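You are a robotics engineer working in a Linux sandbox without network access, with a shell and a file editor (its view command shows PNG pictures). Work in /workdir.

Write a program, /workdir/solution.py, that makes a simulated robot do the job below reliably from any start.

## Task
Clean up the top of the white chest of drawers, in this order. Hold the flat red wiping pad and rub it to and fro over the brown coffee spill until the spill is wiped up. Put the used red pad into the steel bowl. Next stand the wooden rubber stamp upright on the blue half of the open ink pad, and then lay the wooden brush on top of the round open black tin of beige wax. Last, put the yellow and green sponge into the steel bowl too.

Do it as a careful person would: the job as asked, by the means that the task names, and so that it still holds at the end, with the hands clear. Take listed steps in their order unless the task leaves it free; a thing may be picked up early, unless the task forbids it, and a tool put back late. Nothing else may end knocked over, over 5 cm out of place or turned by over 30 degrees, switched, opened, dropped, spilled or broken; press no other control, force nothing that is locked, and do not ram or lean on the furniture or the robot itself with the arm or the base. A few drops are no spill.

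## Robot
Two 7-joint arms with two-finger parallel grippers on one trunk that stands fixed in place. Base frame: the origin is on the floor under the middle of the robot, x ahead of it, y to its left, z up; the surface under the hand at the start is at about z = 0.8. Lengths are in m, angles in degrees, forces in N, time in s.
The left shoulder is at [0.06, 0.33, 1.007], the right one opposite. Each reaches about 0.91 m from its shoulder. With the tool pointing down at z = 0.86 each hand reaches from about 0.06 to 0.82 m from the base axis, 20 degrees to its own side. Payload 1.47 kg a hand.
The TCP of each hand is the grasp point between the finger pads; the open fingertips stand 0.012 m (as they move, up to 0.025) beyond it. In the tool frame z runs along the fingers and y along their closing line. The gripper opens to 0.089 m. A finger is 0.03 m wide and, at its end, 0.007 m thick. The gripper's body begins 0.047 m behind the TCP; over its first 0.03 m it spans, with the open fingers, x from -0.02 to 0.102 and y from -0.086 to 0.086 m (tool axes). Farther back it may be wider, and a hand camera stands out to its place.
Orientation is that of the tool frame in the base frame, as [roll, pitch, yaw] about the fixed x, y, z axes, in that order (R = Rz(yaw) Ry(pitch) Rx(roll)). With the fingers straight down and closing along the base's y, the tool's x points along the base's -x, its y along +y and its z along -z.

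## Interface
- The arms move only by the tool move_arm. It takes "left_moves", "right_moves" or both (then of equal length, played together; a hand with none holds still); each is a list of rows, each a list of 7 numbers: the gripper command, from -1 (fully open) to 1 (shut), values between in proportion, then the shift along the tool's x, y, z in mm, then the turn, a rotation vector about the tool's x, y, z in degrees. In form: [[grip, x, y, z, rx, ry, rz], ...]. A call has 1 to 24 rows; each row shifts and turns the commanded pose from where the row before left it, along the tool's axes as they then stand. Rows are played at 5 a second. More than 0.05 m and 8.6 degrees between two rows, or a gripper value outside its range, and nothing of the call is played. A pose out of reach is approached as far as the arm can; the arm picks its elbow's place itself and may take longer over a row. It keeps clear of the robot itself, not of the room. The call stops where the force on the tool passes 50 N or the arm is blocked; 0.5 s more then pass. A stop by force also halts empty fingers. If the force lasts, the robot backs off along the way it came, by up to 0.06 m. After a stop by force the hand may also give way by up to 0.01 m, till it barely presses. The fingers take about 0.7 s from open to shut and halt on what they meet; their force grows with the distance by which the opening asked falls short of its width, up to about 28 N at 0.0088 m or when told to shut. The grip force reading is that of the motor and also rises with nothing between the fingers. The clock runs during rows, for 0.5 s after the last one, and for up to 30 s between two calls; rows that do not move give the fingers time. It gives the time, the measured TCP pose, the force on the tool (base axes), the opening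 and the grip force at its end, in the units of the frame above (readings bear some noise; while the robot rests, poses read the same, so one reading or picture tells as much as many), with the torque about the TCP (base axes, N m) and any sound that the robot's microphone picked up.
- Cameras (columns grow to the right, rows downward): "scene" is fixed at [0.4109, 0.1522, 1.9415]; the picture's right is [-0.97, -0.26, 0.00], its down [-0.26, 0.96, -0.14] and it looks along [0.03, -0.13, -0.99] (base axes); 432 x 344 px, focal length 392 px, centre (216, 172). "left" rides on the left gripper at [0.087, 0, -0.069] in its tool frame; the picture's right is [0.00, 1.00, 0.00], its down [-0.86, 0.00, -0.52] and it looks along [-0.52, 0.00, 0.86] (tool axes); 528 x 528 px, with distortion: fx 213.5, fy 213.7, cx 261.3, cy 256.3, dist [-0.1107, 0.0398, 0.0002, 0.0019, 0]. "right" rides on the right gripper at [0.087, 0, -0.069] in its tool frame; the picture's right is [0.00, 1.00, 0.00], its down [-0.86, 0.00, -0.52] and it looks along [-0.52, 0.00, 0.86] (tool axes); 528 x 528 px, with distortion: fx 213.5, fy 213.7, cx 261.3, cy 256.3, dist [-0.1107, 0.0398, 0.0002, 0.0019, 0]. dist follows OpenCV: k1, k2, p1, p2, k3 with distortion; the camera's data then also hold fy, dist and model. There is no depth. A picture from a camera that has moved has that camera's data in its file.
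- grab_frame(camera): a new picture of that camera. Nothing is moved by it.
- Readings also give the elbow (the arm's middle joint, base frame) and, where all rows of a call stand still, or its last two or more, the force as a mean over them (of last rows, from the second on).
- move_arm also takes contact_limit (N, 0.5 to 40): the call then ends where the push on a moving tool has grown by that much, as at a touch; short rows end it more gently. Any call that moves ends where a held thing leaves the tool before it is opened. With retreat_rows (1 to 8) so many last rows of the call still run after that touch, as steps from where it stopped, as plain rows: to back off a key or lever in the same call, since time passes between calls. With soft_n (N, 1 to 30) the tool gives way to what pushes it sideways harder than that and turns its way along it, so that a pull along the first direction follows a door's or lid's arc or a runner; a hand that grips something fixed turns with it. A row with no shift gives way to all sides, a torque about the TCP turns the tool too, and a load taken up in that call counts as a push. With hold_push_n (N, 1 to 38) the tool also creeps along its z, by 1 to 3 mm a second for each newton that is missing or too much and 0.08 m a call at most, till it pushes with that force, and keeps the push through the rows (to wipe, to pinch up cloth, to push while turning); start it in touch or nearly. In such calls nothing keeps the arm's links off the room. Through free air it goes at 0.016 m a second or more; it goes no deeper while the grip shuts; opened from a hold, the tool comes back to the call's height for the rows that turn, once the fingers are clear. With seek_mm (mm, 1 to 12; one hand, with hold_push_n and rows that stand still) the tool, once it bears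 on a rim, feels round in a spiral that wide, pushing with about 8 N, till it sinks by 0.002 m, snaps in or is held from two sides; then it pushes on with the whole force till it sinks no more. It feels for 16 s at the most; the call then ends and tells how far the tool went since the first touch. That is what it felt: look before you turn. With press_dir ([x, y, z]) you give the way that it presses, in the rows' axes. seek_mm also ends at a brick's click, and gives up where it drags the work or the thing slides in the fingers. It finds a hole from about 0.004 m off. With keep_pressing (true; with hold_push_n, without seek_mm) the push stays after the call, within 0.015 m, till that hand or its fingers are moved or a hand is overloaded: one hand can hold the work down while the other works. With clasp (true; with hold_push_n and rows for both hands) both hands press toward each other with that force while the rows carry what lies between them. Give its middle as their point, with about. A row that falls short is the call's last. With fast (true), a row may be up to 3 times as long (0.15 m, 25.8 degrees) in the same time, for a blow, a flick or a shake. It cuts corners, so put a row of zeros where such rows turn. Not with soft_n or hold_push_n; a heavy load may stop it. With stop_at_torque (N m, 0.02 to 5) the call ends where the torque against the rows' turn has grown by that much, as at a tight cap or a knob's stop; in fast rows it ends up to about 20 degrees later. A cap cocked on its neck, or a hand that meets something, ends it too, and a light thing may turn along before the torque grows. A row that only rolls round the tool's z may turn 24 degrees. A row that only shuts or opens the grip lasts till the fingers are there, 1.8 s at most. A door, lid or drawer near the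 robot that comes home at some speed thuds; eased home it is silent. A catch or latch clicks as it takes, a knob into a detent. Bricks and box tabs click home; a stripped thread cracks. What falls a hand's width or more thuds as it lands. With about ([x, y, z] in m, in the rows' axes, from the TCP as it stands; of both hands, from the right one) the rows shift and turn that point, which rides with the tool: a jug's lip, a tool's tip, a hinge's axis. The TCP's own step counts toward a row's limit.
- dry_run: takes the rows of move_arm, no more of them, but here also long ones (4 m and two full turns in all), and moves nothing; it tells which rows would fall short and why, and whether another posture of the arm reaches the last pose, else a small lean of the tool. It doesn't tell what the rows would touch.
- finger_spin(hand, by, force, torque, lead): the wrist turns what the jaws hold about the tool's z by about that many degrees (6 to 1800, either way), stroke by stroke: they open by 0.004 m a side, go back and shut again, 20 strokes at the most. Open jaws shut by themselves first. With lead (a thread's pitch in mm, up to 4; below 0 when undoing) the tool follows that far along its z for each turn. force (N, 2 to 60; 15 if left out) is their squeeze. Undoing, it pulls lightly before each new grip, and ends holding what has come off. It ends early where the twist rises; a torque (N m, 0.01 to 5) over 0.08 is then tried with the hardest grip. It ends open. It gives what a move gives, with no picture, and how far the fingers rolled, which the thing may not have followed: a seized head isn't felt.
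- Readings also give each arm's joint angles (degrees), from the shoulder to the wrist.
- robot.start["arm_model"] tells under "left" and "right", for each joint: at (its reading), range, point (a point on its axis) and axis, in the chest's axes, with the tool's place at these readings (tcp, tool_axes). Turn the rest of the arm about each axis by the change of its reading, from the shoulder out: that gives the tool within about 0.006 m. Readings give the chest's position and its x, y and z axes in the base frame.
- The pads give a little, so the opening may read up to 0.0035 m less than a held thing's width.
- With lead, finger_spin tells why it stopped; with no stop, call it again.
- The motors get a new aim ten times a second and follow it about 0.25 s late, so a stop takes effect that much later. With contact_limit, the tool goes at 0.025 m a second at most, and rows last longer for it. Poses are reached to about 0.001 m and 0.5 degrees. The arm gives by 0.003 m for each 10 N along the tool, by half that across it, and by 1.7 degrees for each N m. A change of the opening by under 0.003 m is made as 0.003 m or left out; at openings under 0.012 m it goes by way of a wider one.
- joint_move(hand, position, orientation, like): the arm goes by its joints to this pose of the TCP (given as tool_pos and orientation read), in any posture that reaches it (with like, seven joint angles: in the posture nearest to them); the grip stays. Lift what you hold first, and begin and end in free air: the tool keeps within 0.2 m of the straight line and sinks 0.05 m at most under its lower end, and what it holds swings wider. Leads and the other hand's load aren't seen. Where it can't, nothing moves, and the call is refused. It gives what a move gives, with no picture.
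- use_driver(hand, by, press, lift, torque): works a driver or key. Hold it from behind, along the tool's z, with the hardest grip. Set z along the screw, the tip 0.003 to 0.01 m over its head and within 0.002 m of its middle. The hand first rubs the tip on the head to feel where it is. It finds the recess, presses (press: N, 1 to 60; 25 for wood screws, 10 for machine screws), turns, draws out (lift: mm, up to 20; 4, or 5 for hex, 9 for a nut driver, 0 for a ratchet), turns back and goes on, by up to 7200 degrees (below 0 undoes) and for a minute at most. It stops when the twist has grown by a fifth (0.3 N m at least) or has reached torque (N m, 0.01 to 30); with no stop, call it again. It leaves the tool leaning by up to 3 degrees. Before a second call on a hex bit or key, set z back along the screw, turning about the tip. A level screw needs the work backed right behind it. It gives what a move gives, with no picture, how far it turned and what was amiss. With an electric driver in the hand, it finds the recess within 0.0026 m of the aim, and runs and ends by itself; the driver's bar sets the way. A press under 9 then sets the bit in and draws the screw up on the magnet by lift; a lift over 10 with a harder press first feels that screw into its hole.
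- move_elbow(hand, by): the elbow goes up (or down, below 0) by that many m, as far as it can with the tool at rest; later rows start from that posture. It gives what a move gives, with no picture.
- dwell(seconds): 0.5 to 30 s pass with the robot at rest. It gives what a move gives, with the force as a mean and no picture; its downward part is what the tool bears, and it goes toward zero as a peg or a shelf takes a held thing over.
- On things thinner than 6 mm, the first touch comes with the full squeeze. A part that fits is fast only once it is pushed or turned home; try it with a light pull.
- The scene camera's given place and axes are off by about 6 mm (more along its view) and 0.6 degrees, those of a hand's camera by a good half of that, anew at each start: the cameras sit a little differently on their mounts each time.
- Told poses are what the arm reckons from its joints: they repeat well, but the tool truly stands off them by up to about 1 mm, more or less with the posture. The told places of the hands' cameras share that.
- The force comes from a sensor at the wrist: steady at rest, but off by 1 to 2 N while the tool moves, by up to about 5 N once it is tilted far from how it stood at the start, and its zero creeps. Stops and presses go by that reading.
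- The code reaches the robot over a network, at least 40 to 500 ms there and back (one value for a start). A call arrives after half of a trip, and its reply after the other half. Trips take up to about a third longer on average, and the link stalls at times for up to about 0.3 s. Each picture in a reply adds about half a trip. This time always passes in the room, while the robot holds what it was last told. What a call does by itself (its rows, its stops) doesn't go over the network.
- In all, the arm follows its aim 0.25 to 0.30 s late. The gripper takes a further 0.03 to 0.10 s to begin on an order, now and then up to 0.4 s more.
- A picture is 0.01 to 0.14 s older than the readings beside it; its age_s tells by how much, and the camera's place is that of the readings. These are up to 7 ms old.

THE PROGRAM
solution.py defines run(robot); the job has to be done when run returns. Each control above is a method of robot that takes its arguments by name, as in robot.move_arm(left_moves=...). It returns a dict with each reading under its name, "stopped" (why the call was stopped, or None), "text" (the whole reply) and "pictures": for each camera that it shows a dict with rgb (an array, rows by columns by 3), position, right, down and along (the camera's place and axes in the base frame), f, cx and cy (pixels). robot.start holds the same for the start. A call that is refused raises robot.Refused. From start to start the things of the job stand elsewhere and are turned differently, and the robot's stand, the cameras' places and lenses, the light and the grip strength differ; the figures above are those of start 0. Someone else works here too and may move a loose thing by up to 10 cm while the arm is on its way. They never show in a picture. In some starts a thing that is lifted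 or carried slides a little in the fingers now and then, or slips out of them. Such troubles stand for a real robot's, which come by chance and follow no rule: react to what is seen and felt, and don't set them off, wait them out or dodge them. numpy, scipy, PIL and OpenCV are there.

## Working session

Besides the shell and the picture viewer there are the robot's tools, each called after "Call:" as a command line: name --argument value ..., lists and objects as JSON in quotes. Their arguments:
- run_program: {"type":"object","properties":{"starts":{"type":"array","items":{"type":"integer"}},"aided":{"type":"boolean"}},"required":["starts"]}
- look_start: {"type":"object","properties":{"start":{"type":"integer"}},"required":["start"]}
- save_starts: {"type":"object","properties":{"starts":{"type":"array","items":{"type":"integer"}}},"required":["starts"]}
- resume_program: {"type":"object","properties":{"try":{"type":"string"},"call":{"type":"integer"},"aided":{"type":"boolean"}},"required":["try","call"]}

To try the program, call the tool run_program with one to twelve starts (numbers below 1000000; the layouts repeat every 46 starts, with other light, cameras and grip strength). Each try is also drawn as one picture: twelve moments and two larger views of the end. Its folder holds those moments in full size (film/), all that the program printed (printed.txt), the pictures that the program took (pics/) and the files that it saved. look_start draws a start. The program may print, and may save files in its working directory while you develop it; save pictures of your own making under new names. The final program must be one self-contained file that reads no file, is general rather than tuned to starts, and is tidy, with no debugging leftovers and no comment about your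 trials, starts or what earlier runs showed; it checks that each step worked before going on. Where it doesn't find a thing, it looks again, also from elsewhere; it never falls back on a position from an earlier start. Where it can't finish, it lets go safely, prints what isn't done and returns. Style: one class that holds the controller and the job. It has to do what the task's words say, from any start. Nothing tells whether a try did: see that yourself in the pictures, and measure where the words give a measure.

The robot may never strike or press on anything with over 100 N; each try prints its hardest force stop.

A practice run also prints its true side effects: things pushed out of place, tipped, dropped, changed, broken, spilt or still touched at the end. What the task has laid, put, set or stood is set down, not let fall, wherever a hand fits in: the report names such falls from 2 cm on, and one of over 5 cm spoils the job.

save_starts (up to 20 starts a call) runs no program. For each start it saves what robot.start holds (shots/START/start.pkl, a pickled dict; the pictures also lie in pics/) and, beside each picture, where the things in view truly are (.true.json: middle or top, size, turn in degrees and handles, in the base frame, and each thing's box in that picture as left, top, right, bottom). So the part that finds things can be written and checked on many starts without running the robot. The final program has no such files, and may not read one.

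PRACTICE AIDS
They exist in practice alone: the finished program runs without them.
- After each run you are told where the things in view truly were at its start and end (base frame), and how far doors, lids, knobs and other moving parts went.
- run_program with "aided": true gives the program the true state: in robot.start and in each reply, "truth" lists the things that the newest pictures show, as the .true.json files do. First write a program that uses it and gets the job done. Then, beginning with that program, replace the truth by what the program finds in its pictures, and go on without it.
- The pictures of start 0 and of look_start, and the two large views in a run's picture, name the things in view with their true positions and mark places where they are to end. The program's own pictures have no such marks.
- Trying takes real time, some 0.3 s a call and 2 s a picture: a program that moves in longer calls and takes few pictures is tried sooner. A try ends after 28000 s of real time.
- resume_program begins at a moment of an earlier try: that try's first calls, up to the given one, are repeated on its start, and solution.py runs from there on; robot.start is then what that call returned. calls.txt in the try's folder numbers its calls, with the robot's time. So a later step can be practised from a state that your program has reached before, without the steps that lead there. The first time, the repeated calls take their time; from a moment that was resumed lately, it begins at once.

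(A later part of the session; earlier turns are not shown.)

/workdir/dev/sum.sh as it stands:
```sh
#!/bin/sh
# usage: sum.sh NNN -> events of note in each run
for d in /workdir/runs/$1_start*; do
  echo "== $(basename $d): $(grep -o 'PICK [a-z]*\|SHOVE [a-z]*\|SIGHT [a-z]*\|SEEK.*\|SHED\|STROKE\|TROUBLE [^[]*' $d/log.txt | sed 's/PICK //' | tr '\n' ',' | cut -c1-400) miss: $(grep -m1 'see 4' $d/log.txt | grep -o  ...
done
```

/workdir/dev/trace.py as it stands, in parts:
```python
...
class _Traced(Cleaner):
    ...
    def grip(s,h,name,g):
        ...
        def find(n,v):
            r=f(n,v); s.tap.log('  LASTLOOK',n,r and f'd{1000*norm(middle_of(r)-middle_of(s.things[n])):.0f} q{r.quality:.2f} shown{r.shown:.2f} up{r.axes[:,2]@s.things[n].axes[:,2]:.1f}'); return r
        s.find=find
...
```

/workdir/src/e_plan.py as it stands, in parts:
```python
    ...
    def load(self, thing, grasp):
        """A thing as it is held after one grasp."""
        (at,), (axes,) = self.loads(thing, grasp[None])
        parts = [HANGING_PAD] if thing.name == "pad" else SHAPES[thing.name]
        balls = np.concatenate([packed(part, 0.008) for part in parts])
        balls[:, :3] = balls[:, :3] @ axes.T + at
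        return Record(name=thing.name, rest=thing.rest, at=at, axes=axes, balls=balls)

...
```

Call:
run_program --starts '[22,41,92,13,111,117]' --aided true

```text
start 22: the program ran to its end; ended at 239 s after 160 calls; force stops 0; side effects: spilled 208 ml or g; bowl was pushed out of place; something was spilt; picture: runs/038_start22/film.png
truly, at the start (base frame, m): scouring pad middle [0.345, -0.242, 0.805], turned -86.0 degrees; steel bowl middle [0.586, -0.376, 0.848], turned -107.0 degrees; rubber stamp middle [0.314, 0.034, 0.839], turned 22.0 degrees; ink pad middle [0.501, 0.114, 0.807], turned -56.0 degrees; pale wax brush middle [0.73, -0.097, 0.818], turned -97.0 degrees; open tin of shoe wax middle [0.712, 0.089, 0.809], turned -113.0 degrees; sponge middle [0.47, 0.23, 0.816]; proofer spray trigger middle [0.38, -0.401, 0.98], turned to -0.0 degrees (shut 0.0, open 20.0); proofer spray middle [0.38, -0.432, 0.912], turned -90.0 degrees; job card middle [0.38, 0.25, 0.801], turned -85.0 degrees
truly, at the end (base frame, m): scouring pad middle [0.497, -0.436, 0.819]; steel bowl middle [0.504, -0.435, 0.851], turned -169.0 degrees; rubber stamp middle [0.495, 0.108, 0.853], turned -56.0 degrees; ink pad middle [0.501, 0.114, 0.807], turned -56.0 degrees; pale wax brush middle [0.71, 0.08, 0.836], turned -90.0 degrees; open tin of shoe wax middle [0.713, 0.089, 0.809], turned -113.0 degrees; sponge middle [0.519, -0.444, 0.836], turned -15.0 degrees; proofer spray middle [0.369, -0.431, 0.912], turned -87.0 degrees; measuring jug middle [0.585, 0.39, 0.872], turned 0.0 degrees; job card middle [0.38, 0.25, 0.801], turned -85.0 degrees; navy shoelace middle [0.423, 0.427, 0.802]; dial middle [0.66, 0.25, 0.848], turned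 to 0.0 degrees (shut 0.0, open 355.0); ink pad lid middle [0.562, 0.155, 0.802], turned to 180.0 degrees (shut 0.0, open 180.0); cream cleaner middle [0.626, -0.186, 1.513], turned -91.0 degrees; kitchen timer middle [0.66, 0.25, 0.817], turned -90.0 degrees
truly, parts that move: proofer spray trigger turns from 0 (shut) to 20 (open) degrees: -0 at the start, -0 to -0 on the way, -0 at the end; dial turns from 0 (shut) to 355 (open) degrees: 0 at the start, 0 to 0 on the way, 0 at the end; ink pad lid turns from 0 (shut) to 180 (open) degrees: 180 at the start, 180 to 180 on the way, 180 at the end; top right supply chest drawer slides from 0 (shut) to 393 (open) mm: 0 at the start, 0 to 0 on the way, 0 at the end; second right supply chest drawer slides from 0 (shut) to 393 (open) mm: 0 at the start, 0 to 0 on the way, 0 at the end; top left supply chest drawer slides from 0 (shut) to 393 (open) mm: 0 at the start, 0 to 0 on the way, 0 at the end; second left supply chest drawer slides from 0 (shut) to 393 (open) mm: 0 at the start, 0 to 0 on the way, 0 at the end; hot tap turns from 0 (shut) to 85 (open) degrees: 0 at the start, 0 to 0 on the way, 0 at the end
Trouble: the pad has moved
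Trouble: the pad has moved
Trouble: the pad has moved
Trouble: the pad has moved
All done.

start 41: the program ran to its end; ended at 263 s after 162 calls; force stops 0; side effects: stamp tipped; sponge was dropped, not set down; sponge was let fall 15 cm into its place; picture: runs/038_start41/film.png
truly, at the start (base frame, m): scouring pad middle [0.346, -0.139, 0.805], turned 1.0 degrees; steel bowl middle [0.635, -0.229, 0.848], turned -147.0 degrees; rubber stamp middle [0.355, 0.052, 0.839], turned 173.0 degrees; ink pad middle [0.582, 0.141, 0.807], turned -96.0 degrees; pale wax brush middle [0.605, -0.011, 0.818], turned 127.0 degrees; open tin of shoe wax middle [0.751, 0.085, 0.809], turned 94.0 degrees; sponge middle [0.419, 0.177, 0.816]; proofer spray trigger middle [0.38, -0.351, 0.98], turned to -0.0 degrees (shut 0.0, open 20.0); proofer spray middle [0.38, -0.382, 0.912], turned -90.0 degrees; job card middle [0.38, 0.3, 0.801], turned -85.0 degrees
truly, at the end (base frame, m): scouring pad middle [0.636, -0.238, 0.823]; steel bowl middle [0.635, -0.229, 0.848], turned -147.0 degrees; rubber stamp middle [0.391, 0.108, 0.816], turned 130.0 degrees; ink pad middle [0.582, 0.141, 0.807], turned -96.0 degrees; pale wax brush middle [0.738, 0.087, 0.836], turned 151.0 degrees; open tin of shoe wax middle [0.753, 0.087, 0.809], turned 93.0 degrees; sponge middle [0.66, -0.232, 0.839], turned 101.0 degrees; proofer spray trigger middle [0.38, -0.351, 0.98], turned to -0.0 degrees (shut 0.0, open 20.0); proofer spray middle [0.38, -0.382, 0.912], turned -90.0 degrees; measuring jug middle [0.585, 0.44, 0.872], turned 0.0 degrees; job card middle [0.38, 0.3, 0.801], turned -85.0 degrees; navy shoelace middle [0.423, 0.477, 0.802]; dial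 middle [0.66, 0.3, 0.848], turned to 0.0 degrees (shut 0.0, open 355.0); kitchen timer middle [0.66, 0.3, 0.817], turned -90.0 degrees
truly, parts that move: proofer spray trigger turns from 0 (shut) to 20 (open) degrees: -0 at the start, -0 to -0 on the way, -0 at the end; dial turns from 0 (shut) to 355 (open) degrees: 0 at the start, 0 to 0 on the way, 0 at the end; top right supply chest drawer slides from 0 (shut) to 393 (open) mm: 0 at the start, 0 to 0 on the way, 0 at the end; ink pad lid turns from 0 (shut) to 180 (open) degrees: 180 at the start, 180 to 180 on the way, 180 at the end; second right supply chest drawer slides from 0 (shut) to 393 (open) mm: 0 at the start, 0 to 0 on the way, 0 at the end; top left supply chest drawer slides from 0 (shut) to 393 (open) mm: 0 at the start, 0 to 0 on the way, 0 at the end; second left supply chest drawer slides from 0 (shut) to 393 (open) mm: 0 at the start, 0 to 0 on the way, 0 at the end
Trouble: the stamp slipped out of the fingers
Trouble: the stamp is no longer to be had with the left hand
Trouble: no way to get at the stamp
Trouble: no way to get at the stamp
Trouble: no way to get at the stamp
Trouble: no way to get at the stamp
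Trouble: no way to get at the stamp
Trouble: no way to get at the stamp
Not done: the stamp isn't at the ink pad

start 92: the program ran to its end; ended at 261 s after 139 calls; force stops 0; side effects: spilled 251 ml or g; bowl was pushed out of place; something was spilt; picture: runs/038_start92/film.png
truly, at the start (base frame, m): scouring pad middle [0.431, -0.134, 0.805], turned 123.0 degrees; steel bowl middle [0.693, -0.281, 0.848], turned 95.0 degrees; rubber stamp middle [0.434, 0.168, 0.839], turned 62.0 degrees; ink pad middle [0.603, 0.147, 0.807], turned -173.0 degrees; pale wax brush middle [0.613, -0.071, 0.818], turned 113.0 degrees; open tin of shoe wax middle [0.789, 0.064, 0.809], turned 11.0 degrees; sponge middle [0.604, 0.326, 0.816]; proofer spray trigger middle [0.43, -0.301, 0.98], turned to -0.0 degrees (shut 0.0, open 20.0); job card middle [0.43, 0.35, 0.801], turned -85.0 degrees; proofer spray middle [0.43, -0.332, 0.912], turned -90.0 degrees; ink pad lid middle [0.611, 0.074, 0.802], turned to 180.0 degrees (shut 0.0, open 180.0); cream cleaner middle [0.676, -0.086, 1.513], turned -91.0 degrees
truly, at the end (base frame, m): scouring pad middle [0.755, -0.363, 0.832]; steel bowl middle [0.729, -0.338, 0.857], turned 58.0 degrees; rubber stamp middle [0.602, 0.151, 0.853], turned 9.0 degrees; ink pad middle [0.603, 0.147, 0.807], turned -173.0 degrees; pale wax brush middle [0.782, 0.074, 0.836], turned 30.0 degrees; open tin of shoe wax middle [0.789, 0.064, 0.809], turned 11.0 degrees; sponge middle [0.754, -0.325, 0.847], turned -25.0 degrees; proofer spray trigger middle [0.43, -0.301, 0.98], turned to -0.0 degrees (shut 0.0, open 20.0); proofer spray middle [0.43, -0.332, 0.912], turned -90.0 degrees; job card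 middle [0.43, 0.35, 0.801], turned -85.0 degrees; measuring jug middle [0.635, 0.49, 0.872], turned 0.0 degrees; navy shoelace middle [0.473, 0.527, 0.802]; dial middle [0.71, 0.35, 0.848], turned to 0.0 degrees (shut 0.0, open 355.0)
truly, parts that move: proofer spray trigger turns from 0 (shut) to 20 (open) degrees: -0 at the start, -0 to -0 on the way, -0 at the end; ink pad lid turns from 0 (shut) to 180 (open) degrees: 180 at the start, 180 to 180 on the way, 180 at the end; dial turns from 0 (shut) to 355 (open) degrees: 0 at the start, 0 to 0 on the way, 0 at the end; top right supply chest drawer slides from 0 (shut) to 393 (open) mm: 0 at the start, 0 to 0 on the way, 0 at the end; top left supply chest drawer slides from 0 (shut) to 393 (open) mm: 0 at the start, 0 to 0 on the way, 0 at the end; hot tap turns from 0 (shut) to 85 (open) degrees: 0 at the start, 0 to 0 on the way, 0 at the end
All done.

start 13: the program ran to its end; ended at 234 s after 138 calls; force stops 0; side effects: none; picture: runs/038_start13/film.png
truly, at the start (base frame, m): scouring pad middle [0.361, -0.148, 0.805], turned -171.0 degrees; steel bowl middle [0.652, -0.308, 0.848], turned 12.0 degrees; rubber stamp middle [0.468, 0.136, 0.839], turned -148.0 degrees; ink pad middle [0.69, -0.003, 0.807], turned -168.0 degrees; pale wax brush middle [0.571, -0.036, 0.818], turned 159.0 degrees; open tin of shoe wax middle [0.742, 0.166, 0.809], turned 109.0 degrees; sponge middle [0.518, 0.32, 0.816]; proofer spray trigger middle [0.38, -0.351, 0.98], turned to -0.0 degrees (shut 0.0, open 20.0); job card middle [0.38, 0.3, 0.801], turned -85.0 degrees; proofer spray middle [0.38, -0.382, 0.912], turned -90.0 degrees; cream cleaner middle [0.626, -0.136, 1.513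], turned -91.0 degrees; measuring jug middle [0.585, 0.44, 0.872], turned 0.0 degrees; dial middle [0.66, 0.3, 0.848], turned to 0.0 degrees (shut 0.0, open 355.0)
truly, at the end (base frame, m): scouring pad middle [0.661, -0.314, 0.826]; steel bowl middle [0.657, -0.312, 0.848], turned 12.0 degrees; rubber stamp middle [0.692, -0.006, 0.853], turned -167.0 degrees; ink pad middle [0.69, -0.003, 0.807], turned -168.0 degrees; pale wax brush middle [0.726, 0.174, 0.836], turned -150.0 degrees; open tin of shoe wax middle [0.742, 0.166, 0.809], turned 109.0 degrees; sponge middle [0.653, -0.315, 0.846], turned -29.0 degrees; proofer spray trigger middle [0.38, -0.351, 0.98], turned to -0.0 degrees (shut 0.0, open 20.0); proofer spray middle [0.38, -0.382, 0.912], turned -90.0 degrees; measuring jug middle [0.585, 0.44, 0.872], turned 0.0 degrees; job card middle [0.38, 0.3, 0.801], turned -85.0 degrees; navy shoelace middle [0.423, 0.477, 0.802]; dial middle [0.66, 0.3, 0.848], turned to 0.0 degrees (shut 0.0, open 355.0); kitchen timer middle [0.66, 0.3, 0.817], turned -90.0 degrees
truly, parts that move: proofer spray trigger turns from 0 (shut) to 20 (open) degrees: -0 at the start, -0 to -0 on the way, -0 at the end; dial turns from 0 (shut) to 355 (open) degrees: 0 at the start, 0 to 0 on the way, 0 at the end; top right supply chest drawer slides from 0 (shut) to 393 (open) mm: 0 at the start, 0 to 0 on the way, 0 at the end; ink pad lid turns from 0 (shut) to 180 (open) degrees: 180 at the start, 180 to 180 on the way, 180 at the end; hot tap turns from 0 (shut) to 85 (open) degrees: 0 at the start, 0 to 0 on the way, 0 at the end
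All done.

start 111: the program ran to its end; ended at 262 s after 142 calls; force stops 0; side effects: none; picture: runs/038_start111/film.png
truly, at the start (base frame, m): scouring pad middle [0.362, -0.146, 0.805], turned 7.0 degrees; steel bowl middle [0.676, -0.247, 0.848], turned -149.0 degrees; rubber stamp middle [0.572, 0.069, 0.839], turned -20.0 degrees; ink pad middle [0.682, 0.253, 0.807], turned -161.0 degrees; pale wax brush middle [0.454, -0.042, 0.818], turned 86.0 degrees; open tin of shoe wax middle [0.74, -0.011, 0.809], turned -164.0 degrees; sponge middle [0.528, 0.28, 0.816]; proofer spray trigger middle [0.38, -0.301, 0.98], turned to -0.0 degrees (shut 0.0, open 20.0); job card middle [0.38, 0.35, 0.801], turned -85.0 degrees; proofer spray middle [0.38, -0.332, 0.912], turned -90.0 degrees; cream cleaner middle [0.626, -0.086, 1.513], turned -91.0 degrees; dial middle [0.66, 0.35, 0.848], turned to 0.0 degrees (shut 0.0, open 355.0); measuring jug middle [0.585, 0.49, 0.872], turned 0.0 degrees; kitchen timer middle [0.66, 0.35, 0.817], turned -90.0 degrees
truly, at the end (base frame, m): scouring pad middle [0.671, -0.26, 0.825]; steel bowl middle [0.676, -0.248, 0.848], turned -149.0 degrees; rubber stamp middle [0.679, 0.245, 0.853], turned 19.0 degrees; ink pad middle [0.682, 0.253, 0.807], turned -161.0 degrees; pale wax brush middle [0.726, -0.007, 0.836], turned 30.0 degrees; open tin of shoe wax middle [0.74, -0.011, 0.809], turned -164.0 degrees; sponge middle [0.672, -0.246, 0.838], turned 172.0 degrees; proofer spray trigger middle [0.38, -0.301, 0.98], turned to -0.0 degrees (shut 0.0, open 20.0); proofer spray middle [0.38, -0.332, 0.912], turned -90.0 degrees; job card middle [0.38, 0.35, 0.801], turned -85.0 degrees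; measuring jug middle [0.585, 0.49, 0.872], turned 0.0 degrees; dial middle [0.66, 0.35, 0.848], turned to 0.0 degrees (shut 0.0, open 355.0); navy shoelace middle [0.423, 0.527, 0.802]; kitchen timer middle [0.66, 0.35, 0.817], turned -90.0 degrees
truly, parts that move: proofer spray trigger turns from 0 (shut) to 20 (open) degrees: -0 at the start, -0 to -0 on the way, -0 at the end; dial turns from 0 (shut) to 355 (open) degrees: 0 at the start, 0 to 0 on the way, 0 at the end; top right supply chest drawer slides from 0 (shut) to 393 (open) mm: 0 at the start, 0 to 0 on the way, 0 at the end; ink pad lid turns from 0 (shut) to 180 (open) degrees: 180 at the start, 180 to 180 on the way, 180 at the end; top left supply chest drawer slides from 0 (shut) to 393 (open) mm: 0 at the start, 0 to 0 on the way, 0 at the end; second left supply chest drawer slides from 0 (shut) to 393 (open) mm: 0 at the start, 0 to 0 on the way, 0 at the end
Trouble: the stamp slipped out of the fingers
Trouble: the stamp slipped out of the fingers
All done.

start 117: the program ran to its end; ended at 194 s after 109 calls; force stops 0; side effects: none; picture: runs/038_start117/film.png
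truly, at the start (base frame, m): scouring pad middle [0.313, -0.129, 0.805], turned 13.0 degrees; steel bowl middle [0.538, -0.296, 0.848], turned -5.0 degrees; rubber stamp middle [0.285, -0.002, 0.839], turned -23.0 degrees; ink pad middle [0.56, 0.113, 0.807], turned -132.0 degrees; pale wax brush middle [0.546, -0.103, 0.818], turned 76.0 degrees; open tin of shoe wax middle [0.559, -0.018, 0.809], turned -178.0 degrees; sponge middle [0.455, 0.294, 0.816]; job card middle [0.33, 0.3, 0.801], turned -85.0 degrees; proofer spray middle [0.469, -0.402, 0.849], turned -142.0 degrees; ink pad lid middle [0.615, 0.064, 0.802], turned to 180.0 degrees (shut 0.0, open 180.0); dial middle [0.61, 0.3, 0.848], turned to 0.0 degrees (shut 0.0, open 355.0); kitchen timer middle [0.61, 0.3, 0.817], turned -90.0 degrees; cream cleaner middle [0.576, -0.136, 1.513], turned -91.0 degrees; proofer spray trigger middle [0.536, -0.434, 0.858], turned to -0.0 degrees (shut 0.0, open 20.0); measuring jug middle [0.535, 0.44, 0.872], turned 0.0 degrees
truly, at the end (base frame, m): scouring pad middle [0.54, -0.301, 0.826]; steel bowl middle [0.538, -0.296, 0.848], turned -5.0 degrees; rubber stamp middle [0.557, 0.112, 0.853], turned 49.0 degrees; ink pad middle [0.56, 0.113, 0.807], turned -132.0 degrees; pale wax brush middle [0.558, -0.018, 0.836], turned 70.0 degrees; open tin of shoe wax middle [0.559, -0.018, 0.809], turned -178.0 degrees; sponge middle [0.534, -0.288, 0.843], turned 123.0 degrees; proofer spray middle [0.469, -0.402, 0.849], turned -142.0 degrees; measuring jug middle [0.535, 0.44, 0.872], turned 0.0 degrees; proofer spray trigger middle [0.536, -0.434, 0.858], turned to -0.0 degrees (shut 0.0, open 20.0); job card middle [0.33, 0.3, 0.801], turned -85.0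 degrees; dial middle [0.61, 0.3, 0.848], turned to 0.0 degrees (shut 0.0, open 355.0); navy shoelace middle [0.373, 0.477, 0.802]; kitchen timer middle [0.61, 0.3, 0.817], turned -90.0 degrees; cream cleaner middle [0.576, -0.136, 1.513], turned -91.0 degrees
truly, parts that move: ink pad lid turns from 0 (shut) to 180 (open) degrees: 180 at the start, 180 to 180 on the way, 180 at the end; dial turns from 0 (shut) to 355 (open) degrees: 0 at the start, 0 to 0 on the way, 0 at the end; proofer spray trigger turns from 0 (shut) to 20 (open) degrees: -0 at the start, -0 to -0 on the way, -0 at the end; top right supply chest drawer slides from 0 (shut) to 393 (open) mm: 0 at the start, 0 to 0 on the way, 0 at the end; second right supply chest drawer slides from 0 (shut) to 393 (open) mm: 0 at the start, 0 to 0 on the way, 0 at the end; second left supply chest drawer slides from 0 (shut) to 393 (open) mm: 0 at the start, 0 to 0 on the way, 0 at the end; hot tap turns from 0 (shut) to 85 (open) degrees: 0 at the start, 0 to 0 on the way, 0 at the end
All done.
```

```bash
cd /workdir; dev/sum.sh 038 | cut -c1-220; for d in runs/038_*; do echo $d $(grep -o "LASTLOOK.*" $d/log.txt | sed 's/LASTLOOK//' | tr '\n' ';'); done
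```

```text
== 038_start111: pad,STROKE,SHED,stamp,TROUBLE the stamp slipped out of the fingers ,stamp,TROUBLE the stamp slipped out of the fingers ,stamp,brush,sponge, miss:  padz  0.846
== 038_start117: pad,STROKE,SHED,stamp,brush,sponge, miss:  padz  0.843
== 038_start13: pad,STROKE,SHED,stamp,brush,sponge,sponge, miss:  padz  0.837
== 038_start22: pad,TROUBLE the pad has moved ,pad,TROUBLE the pad has moved ,pad,TROUBLE the pad has moved ,pad,TROUBLE the pad has moved ,pad,STROKE,SHED,stamp,brush,sponge, miss:  padz  0.843
== 038_start41: pad,STROKE,SHED,stamp,TROUBLE the stamp slipped out of the fingers ,stamp,TROUBLE the stamp is no longer to be had with the left hand ,SHOVE stamp,TROUBLE no way to get at the stamp ,SHOVE stamp,TROUBLE n
== 038_start92: pad,STROKE,SHED,stamp,brush,sponge,sponge, miss:  padz  0.845
runs/038_start111 pad d6 q0.88 shown0.84 up1.0; stamp d3 q0.85 shown1.00 up1.0; stamp d4 q0.86 shown1.00 up1.0; stamp d1 q0.83 shown1.00 up1.0; brush d1 q0.85 shown1.00 up1.0; sponge d2 q0.90 shown0.86 up1.0;
runs/038_start117 pad d4 q0.96 shown0.85 up1.0; stamp d2 q0.91 shown1.00 up1.0; brush d1 q0.71 shown0.65 up1.0; sponge d4 q0.93 shown1.00 up1.0;
runs/038_start13 pad d4 q0.98 shown0.85 up1.0; stamp d4 q0.87 shown1.00 up1.0; brush d1 q0.89 shown0.92 up1.0; sponge d3 q0.86 shown1.00 up1.0; sponge d4 q0.83 shown0.97 up1.0;
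runs/038_start22 pad d20 q0.72 shown0.78 up1.0; pad d21 q0.74 shown0.78 up1.0; pad d22 q0.71 shown0.80 up1.0; pad d21 q0.73 shown0.79 up1.0; pad d20 q0.72 shown0.80 up1.0; stamp d7 q0.77 shown1.00 up1.0; brush d5 q0.71 shown1.00 up1.0; sponge d2 q0.83 shown1.00 up1.0;
runs/038_start41 pad d1 q0.87 shown0.83 up1.0; stamp d2 q0.98 shown1.00 up1.0; brush d2 q0.83 shown0.78 up1.0; sponge d2 q1.00 shown1.00 up1.0;
runs/038_start92 pad d3 q0.92 shown0.86 up1.0; stamp d3 q0.87 shown1.00 up1.0; brush d0 q0.79 shown0.80 up1.0; sponge d1 q0.93 shown1.00 up1.0; sponge d1 q0.99 shown0.92 up1.0;
```

```bash
cd /workdir; sed -n '/LOWER pad/,/done: \[.pad/p' runs/038_start92/log.txt | cut -c1-170; echo; sed -n '/LOWER pad/,/done: \[.pad/p' runs/038_start22/log.txt | cut -c1-170; python3 - <<'EOF'
import pickle,numpy as np
for r in ('038_start92','038_start22'):
    S=pickle.load(open('/workdir/runs/'+r+'/shots.pkl','rb')); last=None
    for sh in S:
        b=sh[5].get('steel bowl')
        if b and b['centre']!=last: print(r,sh[0],b['centre'],b.get('tilt')); last=b['centre']
EOF
```

```text
[32 67s] LOWER pad [ 0.699 -0.289  0.858 15.     0.    -0.   ]
[33 73s]    . right 24 {'contact_limit': 4} [ 0.699 -0.289  0.859] F [-0.1  1.1  1.2] gap 0.0064 19.0 
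[33 73s] SHED
[34 74s]    . right 2 {'contact_limit': 3} [ 0.697 -0.283  0.86 ] F [0.  0.9 1.2] gap 0.0152 1.6 
[35 75s]    . right 2 {'contact_limit': 3} [ 0.695 -0.276  0.86 ] F [0.1 0.9 1. ] gap 0.0296 0.8 
[36 76s]    . right 2 {'contact_limit': 3} [ 0.693 -0.271  0.862] F [0.3 0.5 0.6] gap 0.0445 0.1 
[37 78s]    . right 2 {'contact_limit': 3} [ 0.693 -0.265  0.863] F [0.1 0.3 0.4] gap 0.0592 0.1 
[38 79s]    . right 2 {'contact_limit': 3} [ 0.69  -0.257  0.863] F [0.1 0.4 0.5] gap 0.0744 0.1 
[39 80s]    . right 2 {'contact_limit': 3} [ 0.689 -0.252  0.865] F [0.2 0.4 0. ] gap 0.0888 0.1 
[40 82s]    . right 2 {'contact_limit': 3} [ 0.687 -0.249  0.87 ] F [0.3 0.1 0.2] gap 0.0701 0.1 
[41 83s]    . right 2 {'contact_limit': 3} [ 0.686 -0.244  0.876] F [ 0.2 -0.1  0.3] gap 0.0547 0.1 
[43 87s]    . right 1 {} [ 0.686 -0.244  0.928] F [ 0.1  0.3 -0.1] gap 0.0 18.2 
[43 87s] SURVEY
[46 90s]   see 2 bow q0.47 e11! cpu0.1
[46 90s]   see 2 sta = e1 a-14 | bru = e6 a0 | spo = e7 | ink = e3 a0 | tin = e3 cpu0.1
[46 90s]   done: ['pad'] pad z 0.845

[80 120s] LOWER pad [ 0.592 -0.392  0.858 30.     0.    -0.   ]
[81 126s]    . right 24 {'contact_limit': 4} [ 0.593 -0.391  0.858] F [-0.3  0.7  1.3] gap 0.0061 20.5 
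[81 126s] SHED
[82 127s]    . right 2 {'contact_limit': 3} [ 0.59  -0.386  0.859] F [-0.2  0.5  1. ] gap 0.0157 1.4 
[83 128s]    . right 2 {'contact_limit': 3} [ 0.587 -0.381  0.86 ] F [-0.1  0.5  1. ] gap 0.0301 1.1 
[84 129s]    . right 2 {'contact_limit': 3} [ 0.583 -0.375  0.862] F [-0.1  0.6  0.5] gap 0.044 0.1 
[85 130s]    . right 2 {'contact_limit': 3} [ 0.58  -0.369  0.862] F [-0.2  0.5  0.6] gap 0.0589 0.0 
[86 131s]    . right 2 {'contact_limit': 3} [ 0.577 -0.364  0.863] F [0.  0.5 0.6] gap 0.0739 0.1 
[87 132s]    . right 2 {'contact_limit': 3} [ 0.574 -0.359  0.865] F [-0.1  0.4  0.2] gap 0.0888 0.2 
[88 134s]    . right 2 {'contact_limit': 3} [ 0.571 -0.355  0.87 ] F [0.1 0.6 0.2] gap 0.0701 0.2 
[89 134s]    . right 2 {'contact_limit': 3} [ 0.57  -0.351  0.876] F [0.2 0.  0. ] gap 0.0547 0.3 
[91 138s]    . right 1 {} [ 0.57  -0.352  0.928] F [ 0.2  0.  -0.1] gap 0.0 22.6 
[91 138s] SURVEY
[94 141s]   see 2 bow = e13! cpu0.1
[94 141s]   see 2 sta = e6 a4 | bru = e9 a1 | spo = e1 | ink = e9! a-1 | tin = e4 cpu0.1
[94 141s]   done: ['pad'] pad z 0.843
038_start92 0 [0.693, -0.281, 0.848] 0
038_start92 138 [0.737, -0.336, 0.849] 1
038_start92 139 [0.733, -0.335, 0.854] 5
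038_start22 0 [0.586, -0.376, 0.848] 0
038_start22 159 [0.514, -0.438, 0.849] 1
038_start22 160 [0.509, -0.438, 0.855] 0
```

View /workdir/runs/038_start92/film.png

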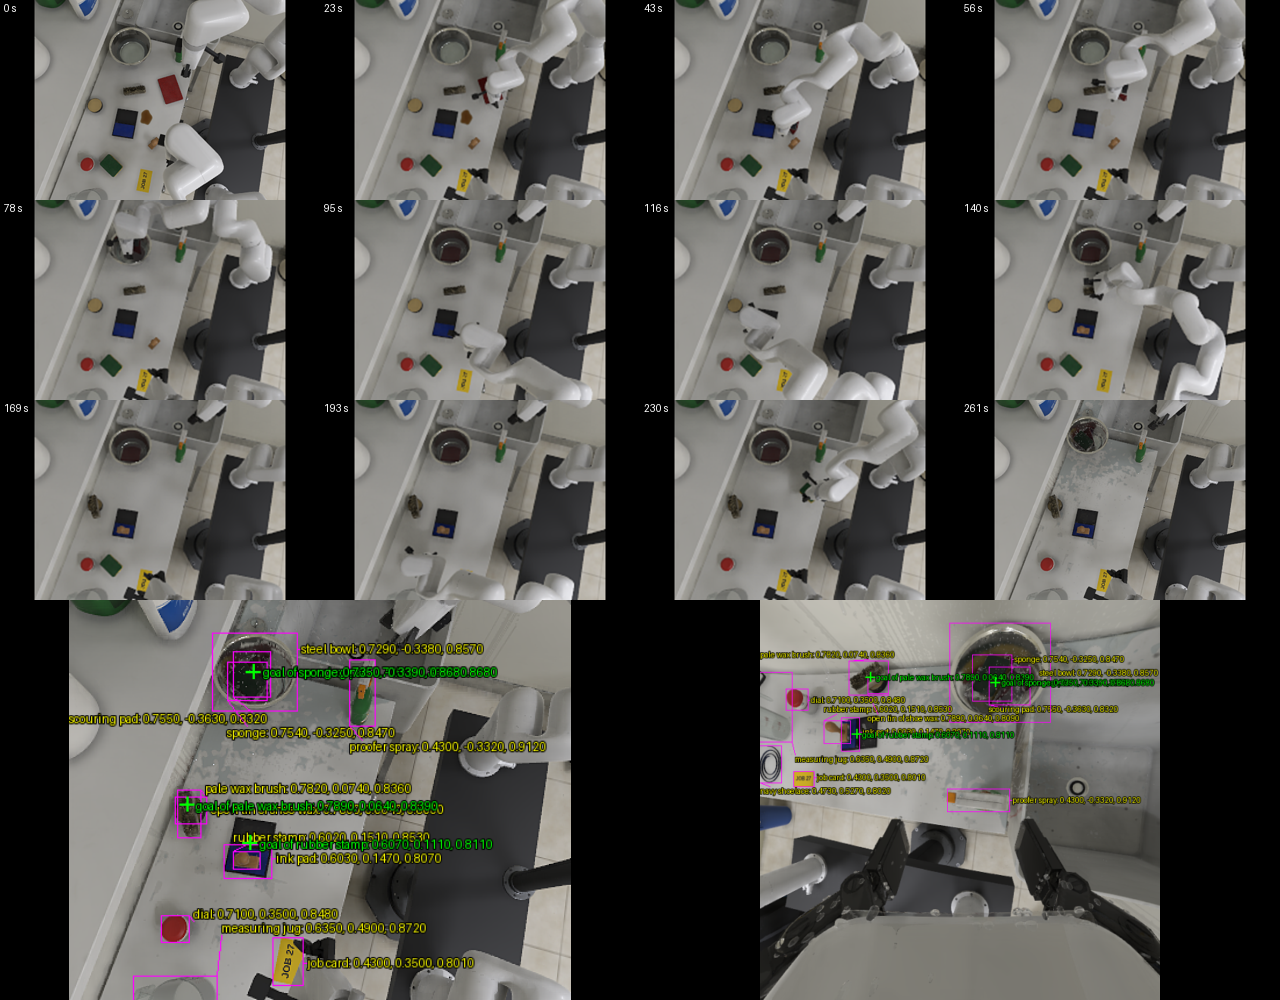

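```bash
cd /workdir; for r in 92 22 41; do tail -22 runs/038_start$r/log.txt | cut -c1-190; tail -12 runs/038_start$r/calls.txt | tr '\n' ';'; echo; echo; done
```

```text
[111 209s]    . left 1 {} [ 0.436 -0.112  0.832] F [-0.4  0.1 -0.2] gap 0.08 0.1 
[114 212s]   see 2 bow q0.49 e9 | sta = e6 a-1 | bru = e7 a0 | spo q0.97 e8 | ink = e3 a0 | tin - cpu0.2
[114 212s] SURVEY
[117 217s]   see 2 bow q0.47 e10! cpu0.1
[117 217s]   see 2 sta q0.88 e7 a-8 | bru = e7 a0 | spo = e8 | ink = e3 a0 | tin - cpu0.1
[117 217s]   done: ['pad', 'stamp', 'brush'] pad z 0.845
[117 217s] PICK sponge right [  0.435  -0.112   0.832 329.5    28.      0.   ] -> [ 0.71  -0.286  0.861 -0.    13.    -0.   ]
[119 225s]    . joint_move right 
[122 227s]   see 2 bow = e10! | sta = e7 a-8 | bru = e7 a0 | spo q0.98 e6 | ink = e3 a0 | tin - cpu0.2
[124 233s]    . right 10 {'contact_limit': 2.5} [ 0.433 -0.112  0.832] F [-1.  -0.3  0.1] gap 0.0888 0.1 
[126 233s]   LASTLOOK sponge d1 q0.99 shown0.92 up1.0
[127 236s]    . right 1 {} [ 0.433 -0.111  0.836] F [-1.9 -0.3  5.6] gap 0.0355 11.0 
[131 243s]   see 2 bow q0.45 e11! | sta = e7 a-8 | bru = e7 a0 | ink = e3 a0 | tin - cpu0.2
[132 247s] LOWER sponge [  0.711  -0.284   0.861 -30.     13.      0.   ]
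[133 250s]    . right 11 {'contact_limit': 2.5} [ 0.712 -0.285  0.856] F [ 0.1 -0.4  2. ] gap 0.0355 8.5  the row's line, as far along as the tool got
[134 252s]    . right 1 {} [ 0.711 -0.283  0.855] F [-0.4 -0.7  0.1] gap 0.0808 0.0 
[135 255s] SURVEY
[137 260s]    . joint_move right 
[139 260s]   see 2 bow q0.44 e10! cpu0.1
[139 260s]   see 2 sta q0.88 e6 a-4 | bru = e7 a0 | ink = e3 a0 | tin - cpu0.1
[139 260s]   done: ['pad', 'stamp', 'brush', 'sponge'] pad z 0.824
[139 260s] END
128 237.5 s move_arm;129 243.2 s move_arm;130 243.7 s grab_frame;131 244.3 s grab_frame;132 246.7 s move_arm;133 249.9 s move_arm;134 252.2 s move_arm;135 255.1 s move_arm;136 258.4 s move_arm;137 260.0 s joint_move;138 260.3 s grab_frame;139 260.9 s grab_frame;

[130 191s]    . right 3 {'contact_limit': 2.5} [0.699 0.08  0.854] F [-0.8 -0.2  0.5] gap 0.036 27.5  the row's line, as far along as the tool got
[131 192s]    . right 1 {} [0.699 0.08  0.854] F [-0.5  0.  -0.8] gap 0.0499 0.0 
[134 194s]   see 2 bow - | sta = e1 a-3 | bru q0.87 e3 a0 | spo = e7 | ink = e9! a-1 | tin = e10! cpu0.2
[134 194s] SURVEY
[136 201s]    . joint_move right 
[138 201s]   see 2 bow = e13! cpu0.1
[138 201s]   see 2 sta = e1 a-3 | bru = e3 a0 | spo = e7 | ink = e9! a-1 | tin = e10! cpu0.1
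[138 201s]   done: ['pad', 'stamp', 'brush'] pad z 0.843
[138 201s] PICK sponge right [ 0.463  0.224  0.832 -5.25  40.    -0.   ] -> [ 0.599 -0.388  0.869 -0.    10.    -0.   ]
[142 210s]   see 2 bow = e13! | sta q0.87 e10! a-2 | bru = e3 a0 | spo q0.95 e2 | ink = e9! a-1 | tin = e10! cpu0.2
[144 214s]    . right 10 {'contact_limit': 2.5} [0.463 0.23  0.833] F [-0.7  0.  -0.2] gap 0.0888 0.1 
[146 214s]   LASTLOOK sponge d2 q0.83 shown1.00 up1.0
[147 217s]    . right 1 {} [0.463 0.231 0.836] F [-1.5  0.2  4.9] gap 0.0365 9.6 
[149 219s]    . right 1 {} [0.452 0.232 0.868] F [-0.5  0.  -0.4] gap 0.0355 8.5 
[153 227s]   see 2 bow = e13! | sta = e10! a-2 | bru = e3 a0 | ink = e9! a-1 | tin = e10! cpu0.2
[154 230s] LOWER sponge [ 0.599 -0.388  0.869 -0.    10.     0.   ]
[155 232s]    . right 11 {'contact_limit': 2.5} [ 0.599 -0.387  0.864] F [-0.2 -0.1  1.5] gap 0.036 8.0  the row's line, as far along as the tool got
[156 234s]    . right 1 {} [ 0.599 -0.388  0.864] F [ 0.1 -0.9  0.1] gap 0.0808 0.6 
[157 236s] SURVEY
[160 239s]   see 2 sta q0.84 e6 a-7 | bru = e3 a0 | ink = e9! a-1 | tin = e10! cpu0.1
[160 239s]   done: ['pad', 'stamp', 'brush', 'sponge'] pad z 0.823
[160 239s] END
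149 219.2 s move_arm;150 224.9 s move_arm;151 227.4 s move_arm;152 227.5 s grab_frame;153 227.7 s grab_frame;154 229.5 s move_arm;155 232.3 s move_arm;156 233.5 s move_arm;157 235.5 s move_arm;158 238.9 s move_arm;159 239.0 s grab_frame;160 239.1 s grab_frame;

[132 209s]   see 2 bow = e1 | sta q0.90 rest1 e38! a-0 | bru = e3 a0 | spo q0.99 e5 | ink q0.99 e4 a-0 | tin - cpu0.3
[134 214s]    . left 12 {'contact_limit': 2.5} [0.445 0.185 0.855] F [0.1 0.1 1.8] gap 0.0 22.5  the row's line, as far along as the tool got
[135 215s]    . left 2 {'hold_push_n': 6} [0.445 0.185 0.853] F [0.3 0.4 3.3] gap 0.0 22.0 
[136 219s]    . left 17 {'hold_push_n': 6} [0.369 0.185 0.849] F [3.3 0.3 5.7] gap 0.0 22.1 
[137 221s]   shoved [-0.08  0.    0.  ]
[137 221s] SURVEY
[140 224s]   see 2 sta = rest1 e26! a-6 | bru = e3 a0 | spo q0.96 e8 | ink q0.96 e9 a0 | tin - cpu0.2
[140 224s]   done: ['pad', 'brush'] pad z 0.845
[140 224s] PICK sponge right [  0.342   0.19    0.831 338.5    15.      0.   ] -> [ 0.636 -0.228  0.862 15.    -0.    -0.   ]
[144 232s]   see 2 bow = e1 | sta q0.94 rest1 e39! a2 | bru = e3 a0 | spo q0.99 e5 | ink = e9 a0 | tin - cpu0.3
[146 237s]    . right 10 {'contact_limit': 2.5} [0.342 0.186 0.831] F [-0.5  0.2  0.1] gap 0.0888 0.1 
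[148 237s]   LASTLOOK sponge d2 q1.00 shown1.00 up1.0
[149 239s]    . right 1 {} [0.342 0.187 0.835] F [-1.  -0.2  5.1] gap 0.0368 11.1 
[154 248s]   see 2 bow = e1 | sta = rest1 e39! a2 | bru = e3 a0 | ink q0.91 e8 a-2 | tin - cpu0.2
[155 250s] LOWER sponge [  0.636  -0.228   0.862 -15.     -0.      0.   ]
[156 253s]    . right 11 {'contact_limit': 2.5} [ 0.635 -0.228  0.855] F [-0.4  0.4  1.5] gap 0.0365 9.8  the row's line, as far along as the tool got
[157 255s]    . right 1 {} [ 0.636 -0.228  0.855] F [-0.2  0.1 -0.2] gap 0.0795 0.0 
[158 256s] SURVEY
[160 262s]    . joint_move right 
[162 262s]   see 2 sta = rest1 e39! a2 | bru = e3 a0 | ink q0.96 e8 a-0 | tin - cpu0.1
[162 262s]   done: ['pad', 'brush', 'sponge'] pad z 0.823
[162 262s] END
151 246.0 s move_arm;152 248.1 s move_arm;153 248.2 s grab_frame;154 248.5 s grab_frame;155 250.4 s move_arm;156 253.3 s move_arm;157 254.6 s move_arm;158 256.5 s move_arm;159 259.9 s move_arm;160 262.1 s joint_move;161 262.3 s grab_frame;162 262.5 s grab_frame;
```

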